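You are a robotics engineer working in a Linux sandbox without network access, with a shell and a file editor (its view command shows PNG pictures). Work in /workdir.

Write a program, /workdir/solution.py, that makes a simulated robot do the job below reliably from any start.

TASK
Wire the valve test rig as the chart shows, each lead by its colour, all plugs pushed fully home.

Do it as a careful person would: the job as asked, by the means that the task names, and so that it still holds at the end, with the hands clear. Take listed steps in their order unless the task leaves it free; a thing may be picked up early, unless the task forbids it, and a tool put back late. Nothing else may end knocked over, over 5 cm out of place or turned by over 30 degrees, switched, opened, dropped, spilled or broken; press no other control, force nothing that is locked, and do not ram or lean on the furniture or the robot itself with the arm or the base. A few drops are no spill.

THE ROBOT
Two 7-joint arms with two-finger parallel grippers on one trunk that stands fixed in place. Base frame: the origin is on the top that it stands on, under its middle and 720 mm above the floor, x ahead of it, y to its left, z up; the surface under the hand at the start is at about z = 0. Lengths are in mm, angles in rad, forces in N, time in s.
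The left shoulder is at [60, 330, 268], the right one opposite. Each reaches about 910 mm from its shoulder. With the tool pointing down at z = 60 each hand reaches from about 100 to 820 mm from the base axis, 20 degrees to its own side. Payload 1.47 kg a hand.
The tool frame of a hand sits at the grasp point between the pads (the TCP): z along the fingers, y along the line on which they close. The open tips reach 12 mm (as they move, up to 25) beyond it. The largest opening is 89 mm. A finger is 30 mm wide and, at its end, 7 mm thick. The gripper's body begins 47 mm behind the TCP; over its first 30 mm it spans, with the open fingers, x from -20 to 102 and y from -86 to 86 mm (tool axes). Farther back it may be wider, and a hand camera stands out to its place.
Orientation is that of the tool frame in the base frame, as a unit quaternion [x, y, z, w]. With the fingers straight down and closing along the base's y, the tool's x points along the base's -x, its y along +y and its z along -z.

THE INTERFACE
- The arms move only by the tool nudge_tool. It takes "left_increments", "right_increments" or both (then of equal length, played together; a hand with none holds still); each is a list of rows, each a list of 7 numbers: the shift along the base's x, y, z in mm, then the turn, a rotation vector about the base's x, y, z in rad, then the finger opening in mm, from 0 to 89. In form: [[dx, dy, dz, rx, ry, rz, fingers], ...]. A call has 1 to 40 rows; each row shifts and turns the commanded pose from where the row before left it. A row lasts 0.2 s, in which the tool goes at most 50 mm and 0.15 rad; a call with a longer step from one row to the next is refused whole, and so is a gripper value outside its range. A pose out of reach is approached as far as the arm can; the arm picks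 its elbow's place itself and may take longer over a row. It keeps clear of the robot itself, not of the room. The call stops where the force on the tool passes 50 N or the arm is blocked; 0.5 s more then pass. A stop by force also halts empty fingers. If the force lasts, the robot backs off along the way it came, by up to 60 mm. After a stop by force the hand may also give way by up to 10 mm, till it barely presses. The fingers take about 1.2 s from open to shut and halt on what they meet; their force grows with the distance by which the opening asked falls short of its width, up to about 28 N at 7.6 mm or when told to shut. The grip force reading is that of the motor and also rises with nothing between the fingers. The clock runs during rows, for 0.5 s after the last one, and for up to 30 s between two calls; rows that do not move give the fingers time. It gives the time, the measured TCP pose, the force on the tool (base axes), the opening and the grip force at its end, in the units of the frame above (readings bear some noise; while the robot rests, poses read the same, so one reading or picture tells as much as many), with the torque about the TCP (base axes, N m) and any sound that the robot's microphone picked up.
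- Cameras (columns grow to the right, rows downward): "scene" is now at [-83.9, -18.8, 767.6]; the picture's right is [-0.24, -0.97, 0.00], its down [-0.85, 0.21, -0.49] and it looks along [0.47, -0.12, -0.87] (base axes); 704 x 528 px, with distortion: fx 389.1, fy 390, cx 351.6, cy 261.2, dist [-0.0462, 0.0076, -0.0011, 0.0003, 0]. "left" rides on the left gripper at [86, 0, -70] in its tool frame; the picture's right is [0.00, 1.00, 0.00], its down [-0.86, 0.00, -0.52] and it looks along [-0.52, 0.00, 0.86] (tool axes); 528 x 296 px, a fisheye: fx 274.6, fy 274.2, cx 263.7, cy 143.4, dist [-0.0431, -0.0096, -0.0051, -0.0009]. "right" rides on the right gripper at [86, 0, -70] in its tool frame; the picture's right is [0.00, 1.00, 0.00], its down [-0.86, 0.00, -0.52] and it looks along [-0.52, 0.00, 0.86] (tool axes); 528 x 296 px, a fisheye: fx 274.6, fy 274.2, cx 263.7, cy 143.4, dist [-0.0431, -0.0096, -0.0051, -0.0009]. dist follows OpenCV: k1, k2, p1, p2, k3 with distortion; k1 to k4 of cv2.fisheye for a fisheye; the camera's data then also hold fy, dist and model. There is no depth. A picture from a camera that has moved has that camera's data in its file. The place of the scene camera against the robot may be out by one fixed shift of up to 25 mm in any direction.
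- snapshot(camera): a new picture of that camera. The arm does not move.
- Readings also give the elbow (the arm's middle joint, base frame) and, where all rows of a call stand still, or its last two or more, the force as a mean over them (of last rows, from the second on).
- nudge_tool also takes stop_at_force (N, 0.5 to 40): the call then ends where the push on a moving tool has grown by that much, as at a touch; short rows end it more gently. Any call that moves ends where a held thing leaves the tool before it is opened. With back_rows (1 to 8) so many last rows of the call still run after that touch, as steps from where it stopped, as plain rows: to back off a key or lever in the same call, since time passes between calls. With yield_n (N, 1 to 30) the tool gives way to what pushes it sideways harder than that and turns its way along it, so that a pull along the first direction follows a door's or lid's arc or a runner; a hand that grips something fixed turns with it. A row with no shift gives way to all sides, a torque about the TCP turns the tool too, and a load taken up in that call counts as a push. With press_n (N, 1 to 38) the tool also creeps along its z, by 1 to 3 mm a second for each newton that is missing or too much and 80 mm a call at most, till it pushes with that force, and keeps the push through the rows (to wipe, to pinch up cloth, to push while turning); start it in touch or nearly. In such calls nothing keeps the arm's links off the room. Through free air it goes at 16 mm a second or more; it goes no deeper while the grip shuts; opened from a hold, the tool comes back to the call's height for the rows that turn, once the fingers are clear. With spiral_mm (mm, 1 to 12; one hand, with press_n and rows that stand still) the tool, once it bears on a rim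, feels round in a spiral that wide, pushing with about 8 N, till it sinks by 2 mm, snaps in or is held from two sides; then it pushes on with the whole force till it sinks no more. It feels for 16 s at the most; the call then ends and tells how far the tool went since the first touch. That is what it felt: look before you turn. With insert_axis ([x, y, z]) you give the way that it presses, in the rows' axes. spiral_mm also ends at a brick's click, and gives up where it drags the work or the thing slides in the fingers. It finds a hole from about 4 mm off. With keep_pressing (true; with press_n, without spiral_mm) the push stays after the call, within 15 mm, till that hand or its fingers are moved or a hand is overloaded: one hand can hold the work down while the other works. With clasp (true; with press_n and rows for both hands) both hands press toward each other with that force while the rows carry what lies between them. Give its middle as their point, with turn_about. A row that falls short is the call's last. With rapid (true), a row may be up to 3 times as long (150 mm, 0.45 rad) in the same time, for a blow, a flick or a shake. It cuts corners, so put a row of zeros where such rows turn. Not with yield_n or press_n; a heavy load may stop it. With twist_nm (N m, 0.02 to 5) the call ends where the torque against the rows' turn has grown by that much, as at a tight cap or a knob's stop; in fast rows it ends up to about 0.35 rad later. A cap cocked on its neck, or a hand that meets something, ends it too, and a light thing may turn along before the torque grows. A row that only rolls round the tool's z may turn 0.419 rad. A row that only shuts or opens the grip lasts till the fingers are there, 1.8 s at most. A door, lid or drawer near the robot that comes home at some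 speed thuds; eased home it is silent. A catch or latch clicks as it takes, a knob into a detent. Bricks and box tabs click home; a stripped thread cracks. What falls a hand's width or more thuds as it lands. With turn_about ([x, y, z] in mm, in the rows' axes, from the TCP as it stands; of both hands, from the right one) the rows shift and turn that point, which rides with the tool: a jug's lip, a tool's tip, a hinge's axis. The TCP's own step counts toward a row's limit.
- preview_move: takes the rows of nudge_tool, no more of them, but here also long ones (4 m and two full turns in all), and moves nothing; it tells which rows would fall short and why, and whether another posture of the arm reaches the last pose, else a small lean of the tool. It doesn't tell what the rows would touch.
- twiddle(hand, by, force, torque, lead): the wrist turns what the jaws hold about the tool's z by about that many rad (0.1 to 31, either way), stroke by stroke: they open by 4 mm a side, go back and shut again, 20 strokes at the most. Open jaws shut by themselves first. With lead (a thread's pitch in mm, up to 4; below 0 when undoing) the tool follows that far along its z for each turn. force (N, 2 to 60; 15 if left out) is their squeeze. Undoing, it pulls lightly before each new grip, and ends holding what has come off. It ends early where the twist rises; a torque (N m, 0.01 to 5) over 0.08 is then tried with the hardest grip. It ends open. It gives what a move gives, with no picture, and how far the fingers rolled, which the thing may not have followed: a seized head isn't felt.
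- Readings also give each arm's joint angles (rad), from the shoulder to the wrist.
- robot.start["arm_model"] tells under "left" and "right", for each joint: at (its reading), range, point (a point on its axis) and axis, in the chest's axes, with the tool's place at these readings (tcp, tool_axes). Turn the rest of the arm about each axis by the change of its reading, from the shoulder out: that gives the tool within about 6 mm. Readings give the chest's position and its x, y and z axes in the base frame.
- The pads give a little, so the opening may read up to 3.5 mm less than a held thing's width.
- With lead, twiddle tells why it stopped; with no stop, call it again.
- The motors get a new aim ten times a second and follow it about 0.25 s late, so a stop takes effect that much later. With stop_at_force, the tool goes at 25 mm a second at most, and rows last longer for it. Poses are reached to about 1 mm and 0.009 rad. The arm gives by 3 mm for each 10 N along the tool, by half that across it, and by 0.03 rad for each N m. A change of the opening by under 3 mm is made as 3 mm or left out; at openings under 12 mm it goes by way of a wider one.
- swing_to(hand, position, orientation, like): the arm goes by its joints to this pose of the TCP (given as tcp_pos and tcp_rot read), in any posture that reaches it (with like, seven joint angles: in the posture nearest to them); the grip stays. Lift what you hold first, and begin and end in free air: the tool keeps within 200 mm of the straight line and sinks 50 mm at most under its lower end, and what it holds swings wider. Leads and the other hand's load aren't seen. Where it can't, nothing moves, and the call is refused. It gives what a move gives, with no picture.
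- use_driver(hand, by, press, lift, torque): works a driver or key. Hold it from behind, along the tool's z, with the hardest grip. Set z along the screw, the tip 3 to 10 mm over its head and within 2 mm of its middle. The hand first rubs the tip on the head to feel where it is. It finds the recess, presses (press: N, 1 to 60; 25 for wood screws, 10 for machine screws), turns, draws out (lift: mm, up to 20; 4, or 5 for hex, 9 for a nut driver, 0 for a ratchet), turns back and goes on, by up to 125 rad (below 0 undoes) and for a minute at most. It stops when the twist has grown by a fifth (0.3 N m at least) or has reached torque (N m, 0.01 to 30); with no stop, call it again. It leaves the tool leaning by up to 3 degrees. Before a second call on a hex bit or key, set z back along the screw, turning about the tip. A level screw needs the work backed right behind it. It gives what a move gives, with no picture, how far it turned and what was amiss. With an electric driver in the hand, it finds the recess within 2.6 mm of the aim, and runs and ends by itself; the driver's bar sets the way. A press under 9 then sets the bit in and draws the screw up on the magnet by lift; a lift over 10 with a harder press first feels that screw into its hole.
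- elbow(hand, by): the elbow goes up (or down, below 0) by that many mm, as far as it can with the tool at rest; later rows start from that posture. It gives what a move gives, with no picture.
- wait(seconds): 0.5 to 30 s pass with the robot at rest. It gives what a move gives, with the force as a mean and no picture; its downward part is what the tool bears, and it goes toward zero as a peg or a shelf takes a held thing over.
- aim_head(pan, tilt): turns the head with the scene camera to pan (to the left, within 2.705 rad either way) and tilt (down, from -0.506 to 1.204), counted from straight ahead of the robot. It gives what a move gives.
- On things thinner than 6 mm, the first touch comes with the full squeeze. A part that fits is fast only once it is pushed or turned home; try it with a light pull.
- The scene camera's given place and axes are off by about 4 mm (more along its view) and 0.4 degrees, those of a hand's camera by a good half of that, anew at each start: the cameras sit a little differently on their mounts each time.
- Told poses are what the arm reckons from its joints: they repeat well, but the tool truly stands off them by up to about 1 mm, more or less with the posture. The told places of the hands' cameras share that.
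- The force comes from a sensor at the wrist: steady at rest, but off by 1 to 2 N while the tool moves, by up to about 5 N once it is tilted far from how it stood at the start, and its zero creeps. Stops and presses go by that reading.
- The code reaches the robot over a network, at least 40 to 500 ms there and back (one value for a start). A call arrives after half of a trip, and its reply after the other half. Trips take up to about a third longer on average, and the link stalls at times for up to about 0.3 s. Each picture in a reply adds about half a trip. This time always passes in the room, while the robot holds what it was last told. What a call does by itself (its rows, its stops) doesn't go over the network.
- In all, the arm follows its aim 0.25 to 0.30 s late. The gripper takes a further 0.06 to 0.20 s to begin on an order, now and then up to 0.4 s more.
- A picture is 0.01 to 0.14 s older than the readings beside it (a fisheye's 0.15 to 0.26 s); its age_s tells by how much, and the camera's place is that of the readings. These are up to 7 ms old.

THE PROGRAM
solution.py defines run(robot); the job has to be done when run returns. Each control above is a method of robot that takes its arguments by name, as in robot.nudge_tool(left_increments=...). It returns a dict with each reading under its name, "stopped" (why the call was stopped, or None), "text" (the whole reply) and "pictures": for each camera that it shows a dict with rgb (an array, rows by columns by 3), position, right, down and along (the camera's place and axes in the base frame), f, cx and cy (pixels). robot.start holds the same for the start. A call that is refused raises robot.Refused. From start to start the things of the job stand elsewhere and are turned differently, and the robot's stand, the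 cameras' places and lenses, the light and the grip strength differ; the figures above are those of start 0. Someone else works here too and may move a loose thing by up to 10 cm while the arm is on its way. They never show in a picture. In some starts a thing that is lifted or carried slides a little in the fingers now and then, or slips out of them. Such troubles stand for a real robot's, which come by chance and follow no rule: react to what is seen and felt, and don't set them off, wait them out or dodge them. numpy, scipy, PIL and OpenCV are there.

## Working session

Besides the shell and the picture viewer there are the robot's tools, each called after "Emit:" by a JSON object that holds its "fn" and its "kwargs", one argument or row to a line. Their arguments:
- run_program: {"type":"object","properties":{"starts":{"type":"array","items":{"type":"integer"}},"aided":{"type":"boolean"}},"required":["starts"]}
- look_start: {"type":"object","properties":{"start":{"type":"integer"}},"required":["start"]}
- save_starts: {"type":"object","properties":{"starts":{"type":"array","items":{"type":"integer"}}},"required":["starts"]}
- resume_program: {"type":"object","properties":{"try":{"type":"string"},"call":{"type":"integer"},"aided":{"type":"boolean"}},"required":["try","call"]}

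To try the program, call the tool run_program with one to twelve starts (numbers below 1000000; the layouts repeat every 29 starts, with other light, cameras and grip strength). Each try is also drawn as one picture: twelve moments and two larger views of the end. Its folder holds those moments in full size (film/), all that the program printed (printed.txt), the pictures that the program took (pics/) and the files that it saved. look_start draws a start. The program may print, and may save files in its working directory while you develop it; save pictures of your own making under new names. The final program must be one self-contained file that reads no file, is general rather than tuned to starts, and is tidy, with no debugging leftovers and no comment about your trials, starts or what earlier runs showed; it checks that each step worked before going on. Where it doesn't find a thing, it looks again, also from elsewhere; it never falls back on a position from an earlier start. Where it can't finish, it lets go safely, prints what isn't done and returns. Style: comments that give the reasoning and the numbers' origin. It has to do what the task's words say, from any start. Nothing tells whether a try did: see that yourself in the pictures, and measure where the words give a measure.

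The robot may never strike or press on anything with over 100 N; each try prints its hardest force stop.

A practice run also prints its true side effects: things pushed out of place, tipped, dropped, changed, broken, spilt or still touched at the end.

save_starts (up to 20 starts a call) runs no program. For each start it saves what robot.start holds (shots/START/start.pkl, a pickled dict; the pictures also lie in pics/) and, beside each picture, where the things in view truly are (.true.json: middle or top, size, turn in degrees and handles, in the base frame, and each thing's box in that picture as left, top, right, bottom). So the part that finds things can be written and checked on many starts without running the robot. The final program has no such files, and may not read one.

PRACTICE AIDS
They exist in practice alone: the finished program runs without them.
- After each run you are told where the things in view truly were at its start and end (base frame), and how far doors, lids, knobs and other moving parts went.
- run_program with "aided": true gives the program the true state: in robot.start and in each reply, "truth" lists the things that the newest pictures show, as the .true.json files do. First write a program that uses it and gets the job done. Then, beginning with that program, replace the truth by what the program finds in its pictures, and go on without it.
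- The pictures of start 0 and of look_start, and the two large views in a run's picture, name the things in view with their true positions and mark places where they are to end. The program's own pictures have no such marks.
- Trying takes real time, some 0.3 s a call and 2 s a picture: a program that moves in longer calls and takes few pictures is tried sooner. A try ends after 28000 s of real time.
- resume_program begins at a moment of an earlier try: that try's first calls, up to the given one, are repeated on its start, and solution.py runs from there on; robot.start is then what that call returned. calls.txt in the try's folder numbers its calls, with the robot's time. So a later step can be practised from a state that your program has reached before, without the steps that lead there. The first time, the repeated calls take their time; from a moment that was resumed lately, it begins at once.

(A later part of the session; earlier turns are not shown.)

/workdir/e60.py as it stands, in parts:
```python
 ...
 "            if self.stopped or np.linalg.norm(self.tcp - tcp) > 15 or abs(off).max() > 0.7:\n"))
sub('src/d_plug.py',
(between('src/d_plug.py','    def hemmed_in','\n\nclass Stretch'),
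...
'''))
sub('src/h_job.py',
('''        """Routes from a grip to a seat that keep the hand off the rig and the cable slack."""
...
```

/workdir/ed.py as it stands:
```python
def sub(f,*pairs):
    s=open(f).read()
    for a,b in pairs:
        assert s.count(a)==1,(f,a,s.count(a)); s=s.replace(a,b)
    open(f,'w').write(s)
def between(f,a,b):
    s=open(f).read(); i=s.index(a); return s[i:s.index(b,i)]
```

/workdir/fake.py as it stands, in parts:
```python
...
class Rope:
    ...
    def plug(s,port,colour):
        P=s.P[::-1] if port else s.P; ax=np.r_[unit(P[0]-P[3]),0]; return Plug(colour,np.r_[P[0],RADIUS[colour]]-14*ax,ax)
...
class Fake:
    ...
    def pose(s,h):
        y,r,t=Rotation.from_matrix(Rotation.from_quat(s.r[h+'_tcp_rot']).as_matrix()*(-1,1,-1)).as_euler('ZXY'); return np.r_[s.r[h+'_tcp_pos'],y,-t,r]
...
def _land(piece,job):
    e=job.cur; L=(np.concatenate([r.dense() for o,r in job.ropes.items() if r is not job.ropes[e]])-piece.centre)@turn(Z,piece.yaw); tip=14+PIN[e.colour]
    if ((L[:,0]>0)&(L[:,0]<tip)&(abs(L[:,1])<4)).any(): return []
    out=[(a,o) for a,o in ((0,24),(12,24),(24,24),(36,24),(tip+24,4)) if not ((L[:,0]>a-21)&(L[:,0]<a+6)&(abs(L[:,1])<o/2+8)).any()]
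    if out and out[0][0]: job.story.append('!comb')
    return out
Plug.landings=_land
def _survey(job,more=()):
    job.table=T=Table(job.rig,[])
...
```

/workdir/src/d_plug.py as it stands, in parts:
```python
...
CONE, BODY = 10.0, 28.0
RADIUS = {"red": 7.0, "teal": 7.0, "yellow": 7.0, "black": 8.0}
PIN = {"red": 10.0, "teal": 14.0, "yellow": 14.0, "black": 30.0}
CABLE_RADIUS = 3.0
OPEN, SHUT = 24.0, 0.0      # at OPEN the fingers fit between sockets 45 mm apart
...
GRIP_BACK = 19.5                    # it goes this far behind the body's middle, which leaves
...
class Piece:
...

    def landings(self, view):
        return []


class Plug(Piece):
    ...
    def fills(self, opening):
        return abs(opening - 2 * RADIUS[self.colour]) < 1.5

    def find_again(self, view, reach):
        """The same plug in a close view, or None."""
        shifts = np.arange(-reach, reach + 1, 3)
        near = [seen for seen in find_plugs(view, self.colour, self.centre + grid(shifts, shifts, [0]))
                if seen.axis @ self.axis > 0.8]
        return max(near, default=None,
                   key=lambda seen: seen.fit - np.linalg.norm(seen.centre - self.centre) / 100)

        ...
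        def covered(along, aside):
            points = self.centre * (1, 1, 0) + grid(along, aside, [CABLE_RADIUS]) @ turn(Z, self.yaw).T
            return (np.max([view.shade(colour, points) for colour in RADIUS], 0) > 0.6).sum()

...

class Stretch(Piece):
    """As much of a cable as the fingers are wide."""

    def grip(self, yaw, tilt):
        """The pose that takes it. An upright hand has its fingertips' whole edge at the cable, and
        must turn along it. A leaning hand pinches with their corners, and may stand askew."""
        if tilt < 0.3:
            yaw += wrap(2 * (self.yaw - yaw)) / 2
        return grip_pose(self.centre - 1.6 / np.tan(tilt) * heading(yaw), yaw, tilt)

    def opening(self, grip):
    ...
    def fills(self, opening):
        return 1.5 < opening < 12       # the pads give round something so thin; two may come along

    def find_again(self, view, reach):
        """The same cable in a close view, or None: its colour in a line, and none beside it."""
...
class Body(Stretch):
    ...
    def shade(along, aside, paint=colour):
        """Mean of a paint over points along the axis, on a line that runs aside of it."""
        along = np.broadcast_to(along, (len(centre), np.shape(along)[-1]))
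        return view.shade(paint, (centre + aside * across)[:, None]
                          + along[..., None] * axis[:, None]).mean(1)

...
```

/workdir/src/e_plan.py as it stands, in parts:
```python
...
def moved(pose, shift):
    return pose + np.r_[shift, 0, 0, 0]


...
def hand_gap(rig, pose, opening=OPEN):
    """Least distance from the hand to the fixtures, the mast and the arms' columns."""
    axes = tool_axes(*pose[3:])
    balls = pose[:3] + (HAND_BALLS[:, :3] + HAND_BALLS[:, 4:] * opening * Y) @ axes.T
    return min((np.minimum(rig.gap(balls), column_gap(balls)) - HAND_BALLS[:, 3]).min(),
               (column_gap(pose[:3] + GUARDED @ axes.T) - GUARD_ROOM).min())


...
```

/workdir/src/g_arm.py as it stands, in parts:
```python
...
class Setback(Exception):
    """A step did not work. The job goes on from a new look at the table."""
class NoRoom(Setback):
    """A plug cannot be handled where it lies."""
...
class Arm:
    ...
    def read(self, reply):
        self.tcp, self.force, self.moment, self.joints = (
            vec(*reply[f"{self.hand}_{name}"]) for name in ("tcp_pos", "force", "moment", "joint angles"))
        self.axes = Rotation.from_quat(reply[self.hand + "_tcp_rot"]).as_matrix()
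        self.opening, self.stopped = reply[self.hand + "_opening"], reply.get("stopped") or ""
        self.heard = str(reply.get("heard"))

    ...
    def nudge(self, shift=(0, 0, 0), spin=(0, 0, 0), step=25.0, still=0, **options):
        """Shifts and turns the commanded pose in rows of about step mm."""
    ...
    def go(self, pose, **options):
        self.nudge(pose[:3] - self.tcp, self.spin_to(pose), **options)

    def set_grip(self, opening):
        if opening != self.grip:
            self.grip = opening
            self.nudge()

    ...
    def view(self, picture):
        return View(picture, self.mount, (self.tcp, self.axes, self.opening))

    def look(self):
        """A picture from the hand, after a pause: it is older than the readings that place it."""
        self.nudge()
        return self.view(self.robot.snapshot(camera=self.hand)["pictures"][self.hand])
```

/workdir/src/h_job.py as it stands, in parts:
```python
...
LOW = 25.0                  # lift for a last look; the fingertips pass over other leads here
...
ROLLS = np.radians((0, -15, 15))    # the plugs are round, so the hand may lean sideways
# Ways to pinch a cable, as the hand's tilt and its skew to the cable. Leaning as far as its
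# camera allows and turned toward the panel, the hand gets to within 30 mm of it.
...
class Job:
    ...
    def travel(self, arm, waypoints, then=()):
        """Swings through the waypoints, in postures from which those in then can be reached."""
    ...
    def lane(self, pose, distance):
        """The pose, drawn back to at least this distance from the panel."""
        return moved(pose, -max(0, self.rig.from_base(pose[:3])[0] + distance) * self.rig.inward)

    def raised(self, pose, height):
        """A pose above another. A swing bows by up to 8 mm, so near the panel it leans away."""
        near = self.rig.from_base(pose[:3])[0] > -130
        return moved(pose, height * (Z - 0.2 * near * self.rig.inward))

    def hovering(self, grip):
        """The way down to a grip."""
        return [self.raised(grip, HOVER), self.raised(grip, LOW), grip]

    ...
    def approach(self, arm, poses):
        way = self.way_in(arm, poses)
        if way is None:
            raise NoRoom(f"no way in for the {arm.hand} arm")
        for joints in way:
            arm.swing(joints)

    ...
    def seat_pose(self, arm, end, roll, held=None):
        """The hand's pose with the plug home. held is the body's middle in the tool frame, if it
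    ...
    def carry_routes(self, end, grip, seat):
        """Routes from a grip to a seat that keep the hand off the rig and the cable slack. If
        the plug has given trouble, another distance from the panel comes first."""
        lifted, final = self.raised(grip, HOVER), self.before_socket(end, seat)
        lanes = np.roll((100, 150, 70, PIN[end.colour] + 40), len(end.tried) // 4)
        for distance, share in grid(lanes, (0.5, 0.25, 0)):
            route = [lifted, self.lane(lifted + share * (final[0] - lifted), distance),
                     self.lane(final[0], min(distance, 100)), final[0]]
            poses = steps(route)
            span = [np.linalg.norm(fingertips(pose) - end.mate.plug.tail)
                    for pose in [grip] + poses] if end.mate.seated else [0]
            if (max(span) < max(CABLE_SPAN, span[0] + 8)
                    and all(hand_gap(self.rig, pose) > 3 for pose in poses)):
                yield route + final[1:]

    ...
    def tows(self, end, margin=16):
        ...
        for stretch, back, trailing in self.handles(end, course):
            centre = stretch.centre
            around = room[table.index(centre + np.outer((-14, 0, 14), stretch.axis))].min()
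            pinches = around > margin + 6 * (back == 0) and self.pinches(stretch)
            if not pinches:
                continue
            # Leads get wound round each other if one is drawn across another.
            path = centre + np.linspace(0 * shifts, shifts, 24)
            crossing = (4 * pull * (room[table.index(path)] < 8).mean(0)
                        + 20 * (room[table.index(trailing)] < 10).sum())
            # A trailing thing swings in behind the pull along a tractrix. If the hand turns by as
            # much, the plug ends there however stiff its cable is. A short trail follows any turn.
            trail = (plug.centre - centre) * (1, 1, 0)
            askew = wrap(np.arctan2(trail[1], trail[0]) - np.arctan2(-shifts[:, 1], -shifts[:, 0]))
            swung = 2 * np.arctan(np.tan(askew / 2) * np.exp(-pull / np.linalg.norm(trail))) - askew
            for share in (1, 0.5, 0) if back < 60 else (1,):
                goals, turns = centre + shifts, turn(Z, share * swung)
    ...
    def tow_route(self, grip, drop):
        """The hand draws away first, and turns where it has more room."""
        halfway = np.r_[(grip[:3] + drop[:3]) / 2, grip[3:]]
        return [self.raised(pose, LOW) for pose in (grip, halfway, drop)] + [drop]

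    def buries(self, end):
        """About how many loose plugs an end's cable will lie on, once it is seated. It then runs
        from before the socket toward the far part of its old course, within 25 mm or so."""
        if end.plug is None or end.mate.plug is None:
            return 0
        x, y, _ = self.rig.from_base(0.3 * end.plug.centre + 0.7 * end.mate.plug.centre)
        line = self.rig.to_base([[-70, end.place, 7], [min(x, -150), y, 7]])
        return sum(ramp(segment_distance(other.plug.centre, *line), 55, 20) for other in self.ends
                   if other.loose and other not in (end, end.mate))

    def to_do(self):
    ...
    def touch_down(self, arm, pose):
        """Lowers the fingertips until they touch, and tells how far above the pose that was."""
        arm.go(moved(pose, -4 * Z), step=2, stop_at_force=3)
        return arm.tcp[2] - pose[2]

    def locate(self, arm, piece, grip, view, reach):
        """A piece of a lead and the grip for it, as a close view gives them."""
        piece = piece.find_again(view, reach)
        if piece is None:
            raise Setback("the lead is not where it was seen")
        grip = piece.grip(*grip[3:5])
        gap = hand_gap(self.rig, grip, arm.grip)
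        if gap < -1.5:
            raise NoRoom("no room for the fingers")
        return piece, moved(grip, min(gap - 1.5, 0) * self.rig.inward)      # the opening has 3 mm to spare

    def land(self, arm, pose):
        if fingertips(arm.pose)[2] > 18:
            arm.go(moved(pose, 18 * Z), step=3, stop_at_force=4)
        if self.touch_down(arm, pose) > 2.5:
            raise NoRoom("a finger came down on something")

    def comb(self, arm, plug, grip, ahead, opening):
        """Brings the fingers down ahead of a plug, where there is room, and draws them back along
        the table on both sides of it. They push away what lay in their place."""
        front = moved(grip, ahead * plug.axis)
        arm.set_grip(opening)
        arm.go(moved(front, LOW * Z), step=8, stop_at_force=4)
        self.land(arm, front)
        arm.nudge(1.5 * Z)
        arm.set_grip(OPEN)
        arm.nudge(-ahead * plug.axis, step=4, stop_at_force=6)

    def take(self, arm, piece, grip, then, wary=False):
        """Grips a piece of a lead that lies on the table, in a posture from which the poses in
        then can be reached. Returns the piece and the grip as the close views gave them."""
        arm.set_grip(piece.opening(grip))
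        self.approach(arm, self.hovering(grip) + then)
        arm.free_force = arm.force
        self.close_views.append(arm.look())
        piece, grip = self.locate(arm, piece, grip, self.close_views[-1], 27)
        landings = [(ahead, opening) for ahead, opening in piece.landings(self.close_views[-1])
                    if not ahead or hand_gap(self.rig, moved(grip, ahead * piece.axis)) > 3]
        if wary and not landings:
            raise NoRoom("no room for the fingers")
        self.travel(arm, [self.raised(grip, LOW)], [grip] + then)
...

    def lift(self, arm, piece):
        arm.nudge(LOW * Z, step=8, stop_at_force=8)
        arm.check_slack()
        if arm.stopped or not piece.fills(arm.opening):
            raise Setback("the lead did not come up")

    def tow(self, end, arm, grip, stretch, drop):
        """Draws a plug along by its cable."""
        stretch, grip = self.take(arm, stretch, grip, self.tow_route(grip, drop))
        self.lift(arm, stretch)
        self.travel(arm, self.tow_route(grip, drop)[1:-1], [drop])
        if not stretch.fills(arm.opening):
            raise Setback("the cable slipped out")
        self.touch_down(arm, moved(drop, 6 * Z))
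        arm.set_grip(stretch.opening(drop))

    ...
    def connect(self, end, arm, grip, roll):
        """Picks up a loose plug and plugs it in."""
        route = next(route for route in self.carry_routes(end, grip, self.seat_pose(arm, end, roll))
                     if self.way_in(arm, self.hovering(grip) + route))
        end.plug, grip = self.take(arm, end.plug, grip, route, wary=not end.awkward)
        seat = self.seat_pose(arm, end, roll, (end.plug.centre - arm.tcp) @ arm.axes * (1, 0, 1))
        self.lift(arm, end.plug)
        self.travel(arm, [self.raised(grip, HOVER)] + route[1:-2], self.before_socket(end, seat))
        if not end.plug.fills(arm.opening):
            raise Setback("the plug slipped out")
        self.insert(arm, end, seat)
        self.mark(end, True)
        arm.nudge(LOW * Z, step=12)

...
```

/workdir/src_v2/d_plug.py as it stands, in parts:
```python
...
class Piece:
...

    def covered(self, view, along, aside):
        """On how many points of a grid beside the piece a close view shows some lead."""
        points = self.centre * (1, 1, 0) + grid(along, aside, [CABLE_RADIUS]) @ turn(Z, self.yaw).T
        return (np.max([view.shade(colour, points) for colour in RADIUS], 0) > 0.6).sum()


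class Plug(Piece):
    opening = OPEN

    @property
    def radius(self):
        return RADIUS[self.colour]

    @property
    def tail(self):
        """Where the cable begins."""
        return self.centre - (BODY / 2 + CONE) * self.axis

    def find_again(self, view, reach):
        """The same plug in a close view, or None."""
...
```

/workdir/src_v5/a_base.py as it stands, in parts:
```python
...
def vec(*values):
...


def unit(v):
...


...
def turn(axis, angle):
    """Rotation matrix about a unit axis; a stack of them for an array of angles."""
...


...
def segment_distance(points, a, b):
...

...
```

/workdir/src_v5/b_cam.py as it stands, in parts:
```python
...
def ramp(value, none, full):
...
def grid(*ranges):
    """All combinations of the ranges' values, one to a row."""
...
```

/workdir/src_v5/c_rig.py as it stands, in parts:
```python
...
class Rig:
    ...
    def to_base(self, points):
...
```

View /workdir/v/fake11.png

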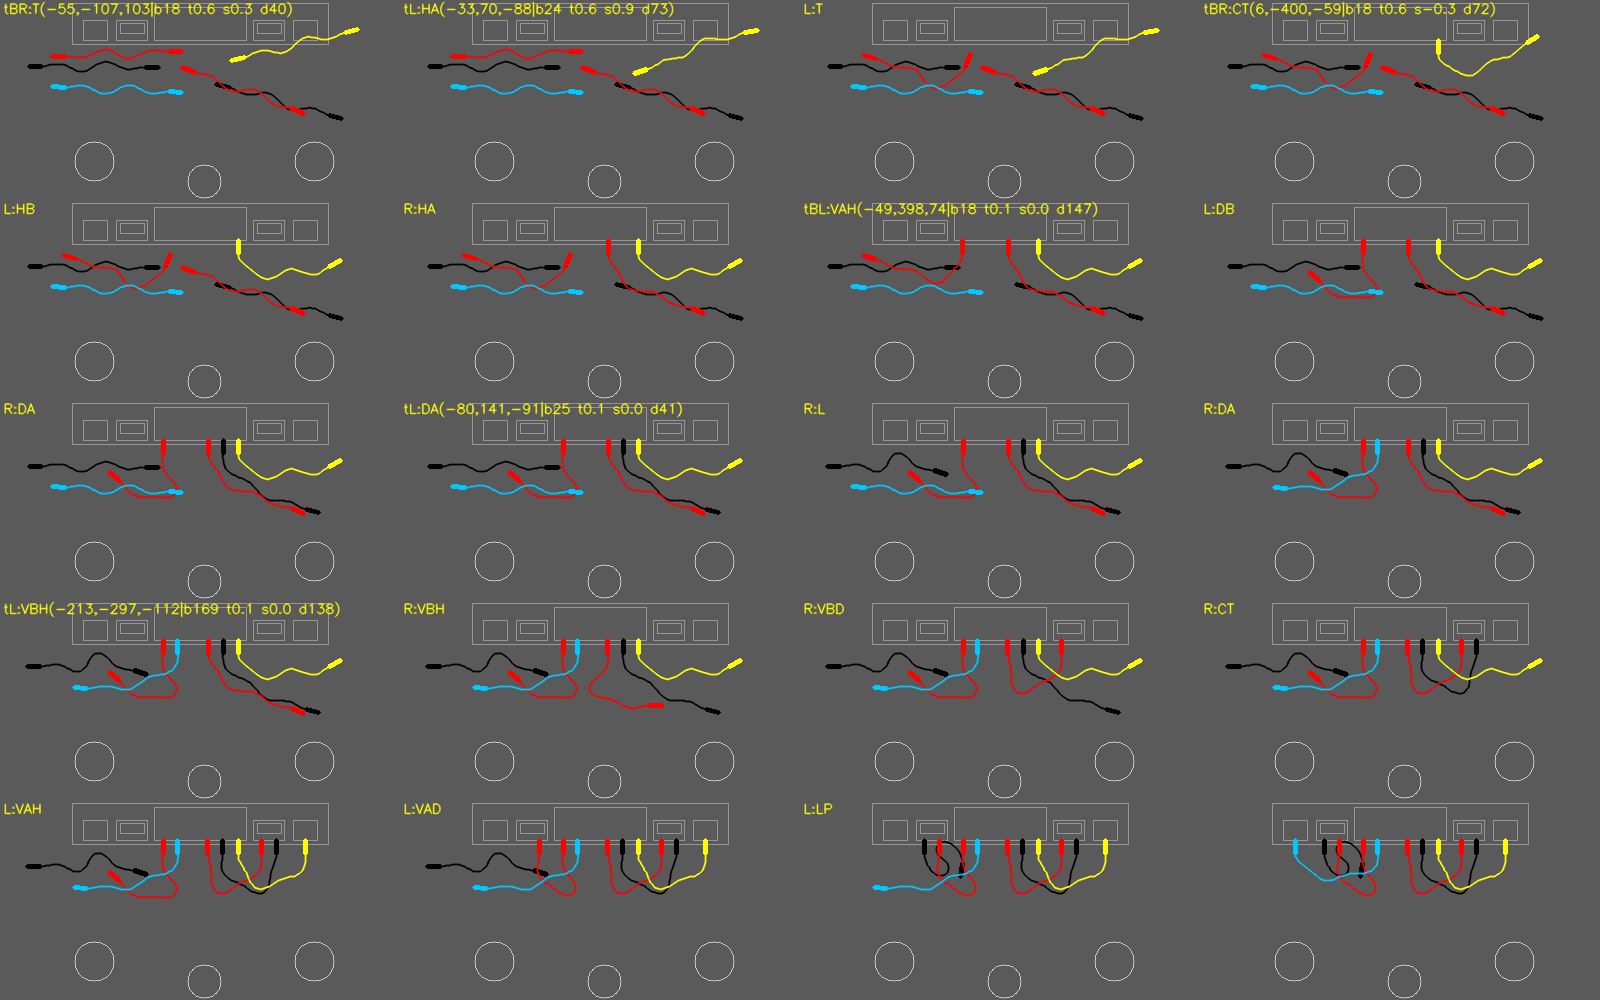

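View /workdir/v/fake10.png

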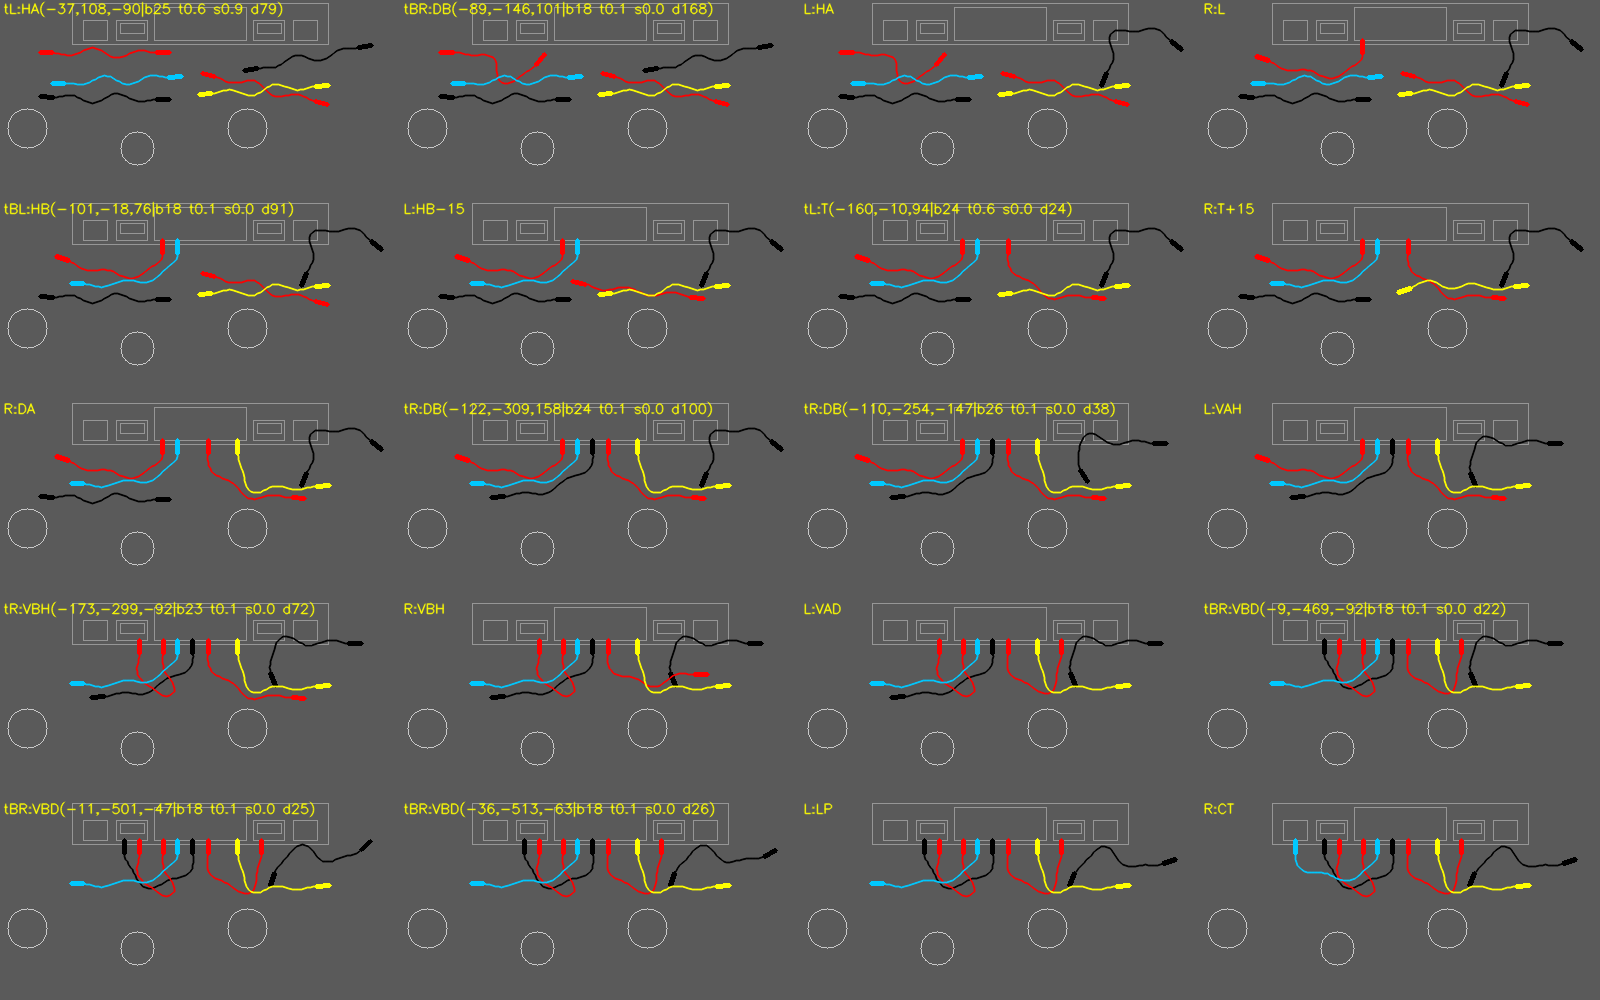

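```bash
cd /workdir && cat > e61.py <<'E'
exec(open('ed.py').read())
sub('src/d_plug.py',
('''
    def landings(self, view):
        return []
''',''),
(between('src/d_plug.py','    def landings(self, view):\n        """Where','\n\nclass Stretch'),
'''    def covered(self, view, along, aside):
        """How many points of a grid round the plug a close view shows some lead on."""
        points = self.centre * (1, 1, 0) + grid(along, aside, [CABLE_RADIUS]) @ turn(Z, self.yaw).T
        return (np.max([view.shade(colour, points) for colour in RADIUS], 0) > 0.6).sum()

    def pinned(self, view):
        """Whether a lead lies across its front."""
        along, aside = np.arange(4, BODY / 2 + PIN[self.colour], 2), RADIUS[self.colour] + vec(3.5, 5.5)
        return all(self.covered(view, along, side * aside) > 1 for side in (1, -1))

    def landings(self, view):
        """Where the fingers have room to come down, as the distance ahead of the grip and their
        opening: open beside the plug, or nearly shut beyond its pin."""
        beside = np.arange(RADIUS[self.colour] + 3.5, 18, 2)
        places = [(ahead, OPEN, beside) for ahead in (0, 12, 24, 36)]
        places.append((GRIP_BACK + BODY / 2 + PIN[self.colour] + 5, 4.0, np.arange(1, 10, 2)))
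        return [(ahead, opening) for ahead, opening, aside in places[:1 if self.pinned(view) else None]
                if self.covered(view, ahead + np.arange(-19, 4, 2), np.r_[-aside, aside]) <= 4]
'''))
sub('src/h_job.py',
('''        for distance, share in grid(lanes, (0.5, 0.25, 0)):
            route = [lifted, self.lane(lifted + share * (final[0] - lifted), distance),
''','''        for distance, shares in product(lanes, BY_WAYS):
            route = [lifted, self.lane(lifted + np.repeat(shares, 3) * (final[0] - lifted), distance),
'''),
('''# Ways to pinch a cable''','''# Points that a carried plug may go by, as the shares of its shift and of its turn done there.
BY_WAYS = ((0.5, 0.5), (0.25, 0.25), (0, 0), (1, 0), (0, 1))
# Ways to pinch a cable'''),
("crossing = (4 * pull *","crossing = (1.5 * pull *"),
('''        line = self.rig.to_base([[-70, end.place, 7], [min(x, -150), y, 7]])
        return sum(ramp(segment_distance(other.plug.centre, *line), 55, 20) for other in self.ends
                   if other.loose and other not in (end, end.mate))
''','''        near, far = self.rig.to_base([[-70, end.place, 7], [min(x, -150), y, 7]])
        return sum(ramp(segment_distance(other.plug.centre, near, near + 170 * unit(far - near)), 55, 20)
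                   for other in self.ends if other.loose and other not in (end, end.mate))
'''),
(between('src/h_job.py','    def locate(','    def lift('),
'''    def locate(self, arm, piece, grip, view, reach):
        """A piece of a lead and the grip for it, as a close view gives them."""
        piece = piece.find_again(view, reach)
        if piece is None:
            raise Setback("the lead is not where it was seen")
        grip = piece.grip(*grip[3:5])
        gap = hand_gap(self.rig, grip, arm.grip)
        if gap < -1.5:
            raise NoRoom("no room for the fingers")
        return piece, moved(grip, min(gap - 1.5, 0) * self.rig.inward)  # the opening has 3 mm to spare

    def hover(self, arm, piece, grip, then):
        """Goes above a piece, in a posture from which the poses in then can be reached, and looks."""
        arm.set_grip(piece.opening(grip))
        self.approach(arm, self.hovering(grip) + then)
        arm.free_force = arm.force
        self.close_views.append(arm.look())
        return self.locate(arm, piece, grip, self.close_views[-1], 27)

    def come_near(self, arm, piece, grip, then):
        self.travel(arm, [self.raised(grip, LOW)], [grip] + then)
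        piece, grip = self.locate(arm, piece, grip, arm.look(), 9)
        self.close_views = []
        return piece, grip

    def land(self, arm, pose):
        arm.go(moved(pose, min(arm.tcp[2] - pose[2], 18) * Z), step=3, stop_at_force=4)
        if self.touch_down(arm, pose) > 2.5:
            raise NoRoom("a finger came down on something")

    def comb(self, arm, plug, grip, ahead, opening):
        """Brings the fingers down ahead of a plug, where there is room, and draws them back along
        the table on both sides of it. They push away what lay in their place."""
        front = moved(grip, ahead * plug.axis)
        arm.set_grip(opening)
        arm.go(moved(front, LOW * Z), step=8, stop_at_force=4)
        self.land(arm, front)
        arm.nudge(1.5 * Z)
        arm.set_grip(OPEN)
        arm.nudge(-ahead * plug.axis, step=4, stop_at_force=6)
        return self.locate(arm, plug, grip, arm.look(), 12)

    def take(self, arm, piece, grip):
        self.land(arm, grip)
        opening = arm.grip
        arm.set_grip(SHUT)
        arm.taken_at = len(arm.trail)
        if not piece.fills(arm.opening):
            arm.set_grip(opening)
            raise NoRoom("the fingers did not take hold cleanly")

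'''),
('''        stretch, grip = self.take(arm, stretch, grip, self.tow_route(grip, drop))
''','''        stretch, grip = self.hover(arm, stretch, grip, self.tow_route(grip, drop))
        stretch, grip = self.come_near(arm, stretch, grip, self.tow_route(grip, drop))
        self.take(arm, stretch, grip)
'''),
(between('src/h_job.py','        end.plug, grip = self.take(','        self.lift(arm, end.plug)'),
'''        end.plug, grip = self.hover(arm, end.plug, grip, route)
        pinned = end.plug.pinned(self.close_views[-1])
        landings = [(ahead, opening) for ahead, opening in end.plug.landings(self.close_views[-1])
                    if not ahead or hand_gap(self.rig, moved(grip, ahead * end.plug.axis)) > 3]
        if not (landings or end.awkward):
            raise NoRoom("no room for the fingers")
        end.plug, grip = self.come_near(arm, end.plug, grip, route)
        if landings and landings[0][0]:
            end.plug, grip = self.comb(arm, end.plug, grip, *landings[0])
        self.take(arm, end.plug, grip)
        seat = self.seat_pose(arm, end, roll, (end.plug.centre - arm.tcp) @ arm.axes * (1, 0, 1))
        back = 3 * Z - (PIN[end.colour] + 12) * end.plug.axis
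        if pinned and hand_gap(self.rig, moved(grip, back)) > 0:    # else the pin would hook that lead
            arm.nudge(back, step=6, stop_at_force=6)
'''))
sub('fake.py',("    if ((L[:,0]>0)&(L[:,0]<tip)&(abs(L[:,1])<4)).any(): return []\n","    pin=((L[:,0]>0)&(L[:,0]<tip)&(abs(L[:,1])<4)).any()\n"),
("(tip+24,4)) if","(tip+24,4))[:1 if pin else None] if"),("Plug.landings=_land\n","Plug.landings=_land; Plug.pinned=lambda p,v:False\n"))
E
python e61.py; (python fake.py 10 11 12 14 > f1.txt 2>&1 & python fake.py 19 9 23 16 7 4 > f2.txt 2>&1; wait); cut -c1-700 f1.txt f2.txt
```

```text
10 [ 323 -188] OK 17 c577 9s/4s tL:HA(-37,108,-90|b25 t0.6 s0.9 d79) tBL:HB(-101,-18,76|b18 t0.1 s0.0 d47) tBR:VBD(-42,-372,-74|b18 t0.6 s0.0 d41) !comb !comb
11 [423  12] OK 20 c546 5s/1s tBR:T(-55,-107,103|b18 t0.6 s0.3 d40) tL:HA(-33,70,-88|b24 t0.6 s0.9 d73) tBR:CT(6,-400,-59|b18 t0.6 s-0.3 d72) !no room for  tR:DB(-135,-63,75|b135 t0.1 s0.0 d185) tBL:VAH(-49,398,74|b18 t0.1 s0.0 d25) tL:VBH(-213,-297,-112|b169 t0.1 s0.0 d138)
12 [ 423 -138] OK 16 c463 4s/1s tBL:HA(-40,99,-95|b18 t0.6 s0.9 d34) tBL:VAH(-20,412,65|b18 t0.6 s0.0 d41) tBR:VBH(-263,-267,-117|b18 t0.6 s-0.7 d25) !unreachable
14 [ 423 -138] OK 21 c488 4s/1s !no room for  tL:HA(-141,-45,-99|b25 t0.1 s0.0 d25) tL:LP(-47,367,69|b42 t0.1 s0.0 d72) !comb !no room for  tR:VBH(-160,-294,-80|b60 t0.1 s0.0 d47) !unreachable
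19 [ 373 -188] OK 27 c766 19s/3s tBL:T(-77,26,88|b18 t0.1 s0.0 d28) tR:HA(-31,-42,-90|b61 t0.6 s-0.7 d69) R:T-15 !no room for  tL:T(-95,18,38|b24 t0.1 s0.0 d40) L:L-15 !no room for  tL:L(-87,136,-102|b60 t0.1 s0.0 d25) tL:L(-92,144,-85|b25 t0.1 s0.0 d25) tBR:DA(-292,-37,-102|b18 t0.6 s0.0 d47) tL:VAH(-15,332,54|b26 t0.6 s0.0 d104) tBL:DA(-268,-12,-99|b18 t0.6 s-0.5 d25) !no room for  tR:L(-117,102,-80|b138 t0.1 s0.0 d154)
9 [373 112] OK 20 c705 31s/9s tBL:HA(-40,114,-96|b18 t0.6 s-0.7 d54) tR:T(-28,-60,90|b136 t0.6 s0.5 d210) tR:T(-92,-251,75|b23 t0.1 s0.0 d216) tBL:VAH(-29,402,62|b18 t0.1 s0.0 d23) tBR:CT(-46,-396,-76|b18 t0.1 s0.0 d25) tBL:L(-125,42,-93|b18 t0.1 s0.0 d61) tR:VBH(-195,-302,-99|b25 t0.1 s0.0 d25) tR:VBD(-113,-368,-80|b24 t0.1 s0.0 d25) R:CT-15
23 [ 373 -188] OK 15 c522 5s/1s tBL:T(-40,-74,89|b18 t0.6 s0.9 d68) tBR:CT(-41,-392,-90|b18 t0.1 s0.0 d34) !comb R:CT-15
16 [ 373 -138] OK 18 c534 6s/1s tBL:T(-66,18,95|b18 t0.1 s0.0 d25) tL:HA(-30,51,-89|b25 t0.6 s0.7 d102) tL:CT(-30,-347,-89|b39 t0.6 s0.3 d56) !unreachable tBL:VAH(-35,388,78|b18 t0.6 s-0.7 d34) tBR:VBH(-216,-300,-108|b18 t0.1 s0.0 d25)
7 [ 373 -138] OK 15 c533 9s/2s tBR:HA(-54,8,-92|b18 t0.6 s-0.5 d75) tBL:VAH(-43,393,97|b18 t0.1 s0.0 d25) tBL:T(-110,50,97|b18 t0.1 s0.0 d25) L:T-15
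4 [423  12] OK 13 c449 3s/1s tL:DA(-312,8,-106|b23 t0.1 s0.0 d34)
```

```bash
cd /workdir && ls && wc -l src/*.py && cat mk.sh && cp -r src src_v6 && ls runs | tail -20
```

```text
accepted.pkl
blk.sh
cam.py
cases62.pkl
courses64.pkl
dev.py
e1.py
e2.py
e3.py
e60.py
e61.py
ed.py
f1.txt
f2.txt
fake.py
ins.py
kin.py
layouts.pkl
leads29.pkl
m1.py
mk.sh
mkresume.py
mont.py
old
pics
prof.py
refused.pkl
rigs12.pkl
runs
seq.py
sets60.pkl
shots
sol_presstest.py
solution.py
src
src_v1
src_v2
src_v3
src_v4
src_v5
start0
t10.py
t11.py
t12.py
t13.py
t14.py
t14b.py
t15.py
t16.py
t17.py
t18.py
t19.py
t2.py
t20.py
t21.py
t22.py
t23.py
t24.py
t3.py
t30.py
t31.py
t32.py
t33.py
t34.py
t4.py
t40.py
t41.py
t42.py
t43.py
t44.py
t45.py
t46.py
t47.py
t48.py
t49.py
t5.py
t50.py
t51.py
t52.py
t53.py
t54.py
t55.py
t56.py
t57.py
t58.py
t6.py
t60.py
t61.py
t62.py
t63.py
t64.py
t65.py
t66.py
t67.py
t7.py
t8.py
t9.py
t_ba.py
t_cal.py
v
zoom.py
  124 src/a_base.py
  174 src/b_cam.py
  110 src/c_rig.py
  195 src/d_plug.py
  132 src/e_plan.py
  171 src/f_leads.py
  115 src/g_arm.py
  665 src/h_job.py
   72 src/z_debug.py
 1758 total
#!/bin/bash
cd /workdir; if [ "$1" = final ]; then cat src/[a-w]_*.py > solution.py; else cat src/[a-w]_*.py src/z_debug.py > solution.py; fi
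python3 -c "import ast;ast.parse(open('solution.py').read())" && wc -l solution.py
025_start9
026_start16
026_start19
026_start22
026_start9
027_start22
028_start22
029_start22
030_start116
030_start117
030_start118
030_start119
030_start121
030_start122
030_start123
030_start124
030_start126
030_start127
030_start128
030_start130
```

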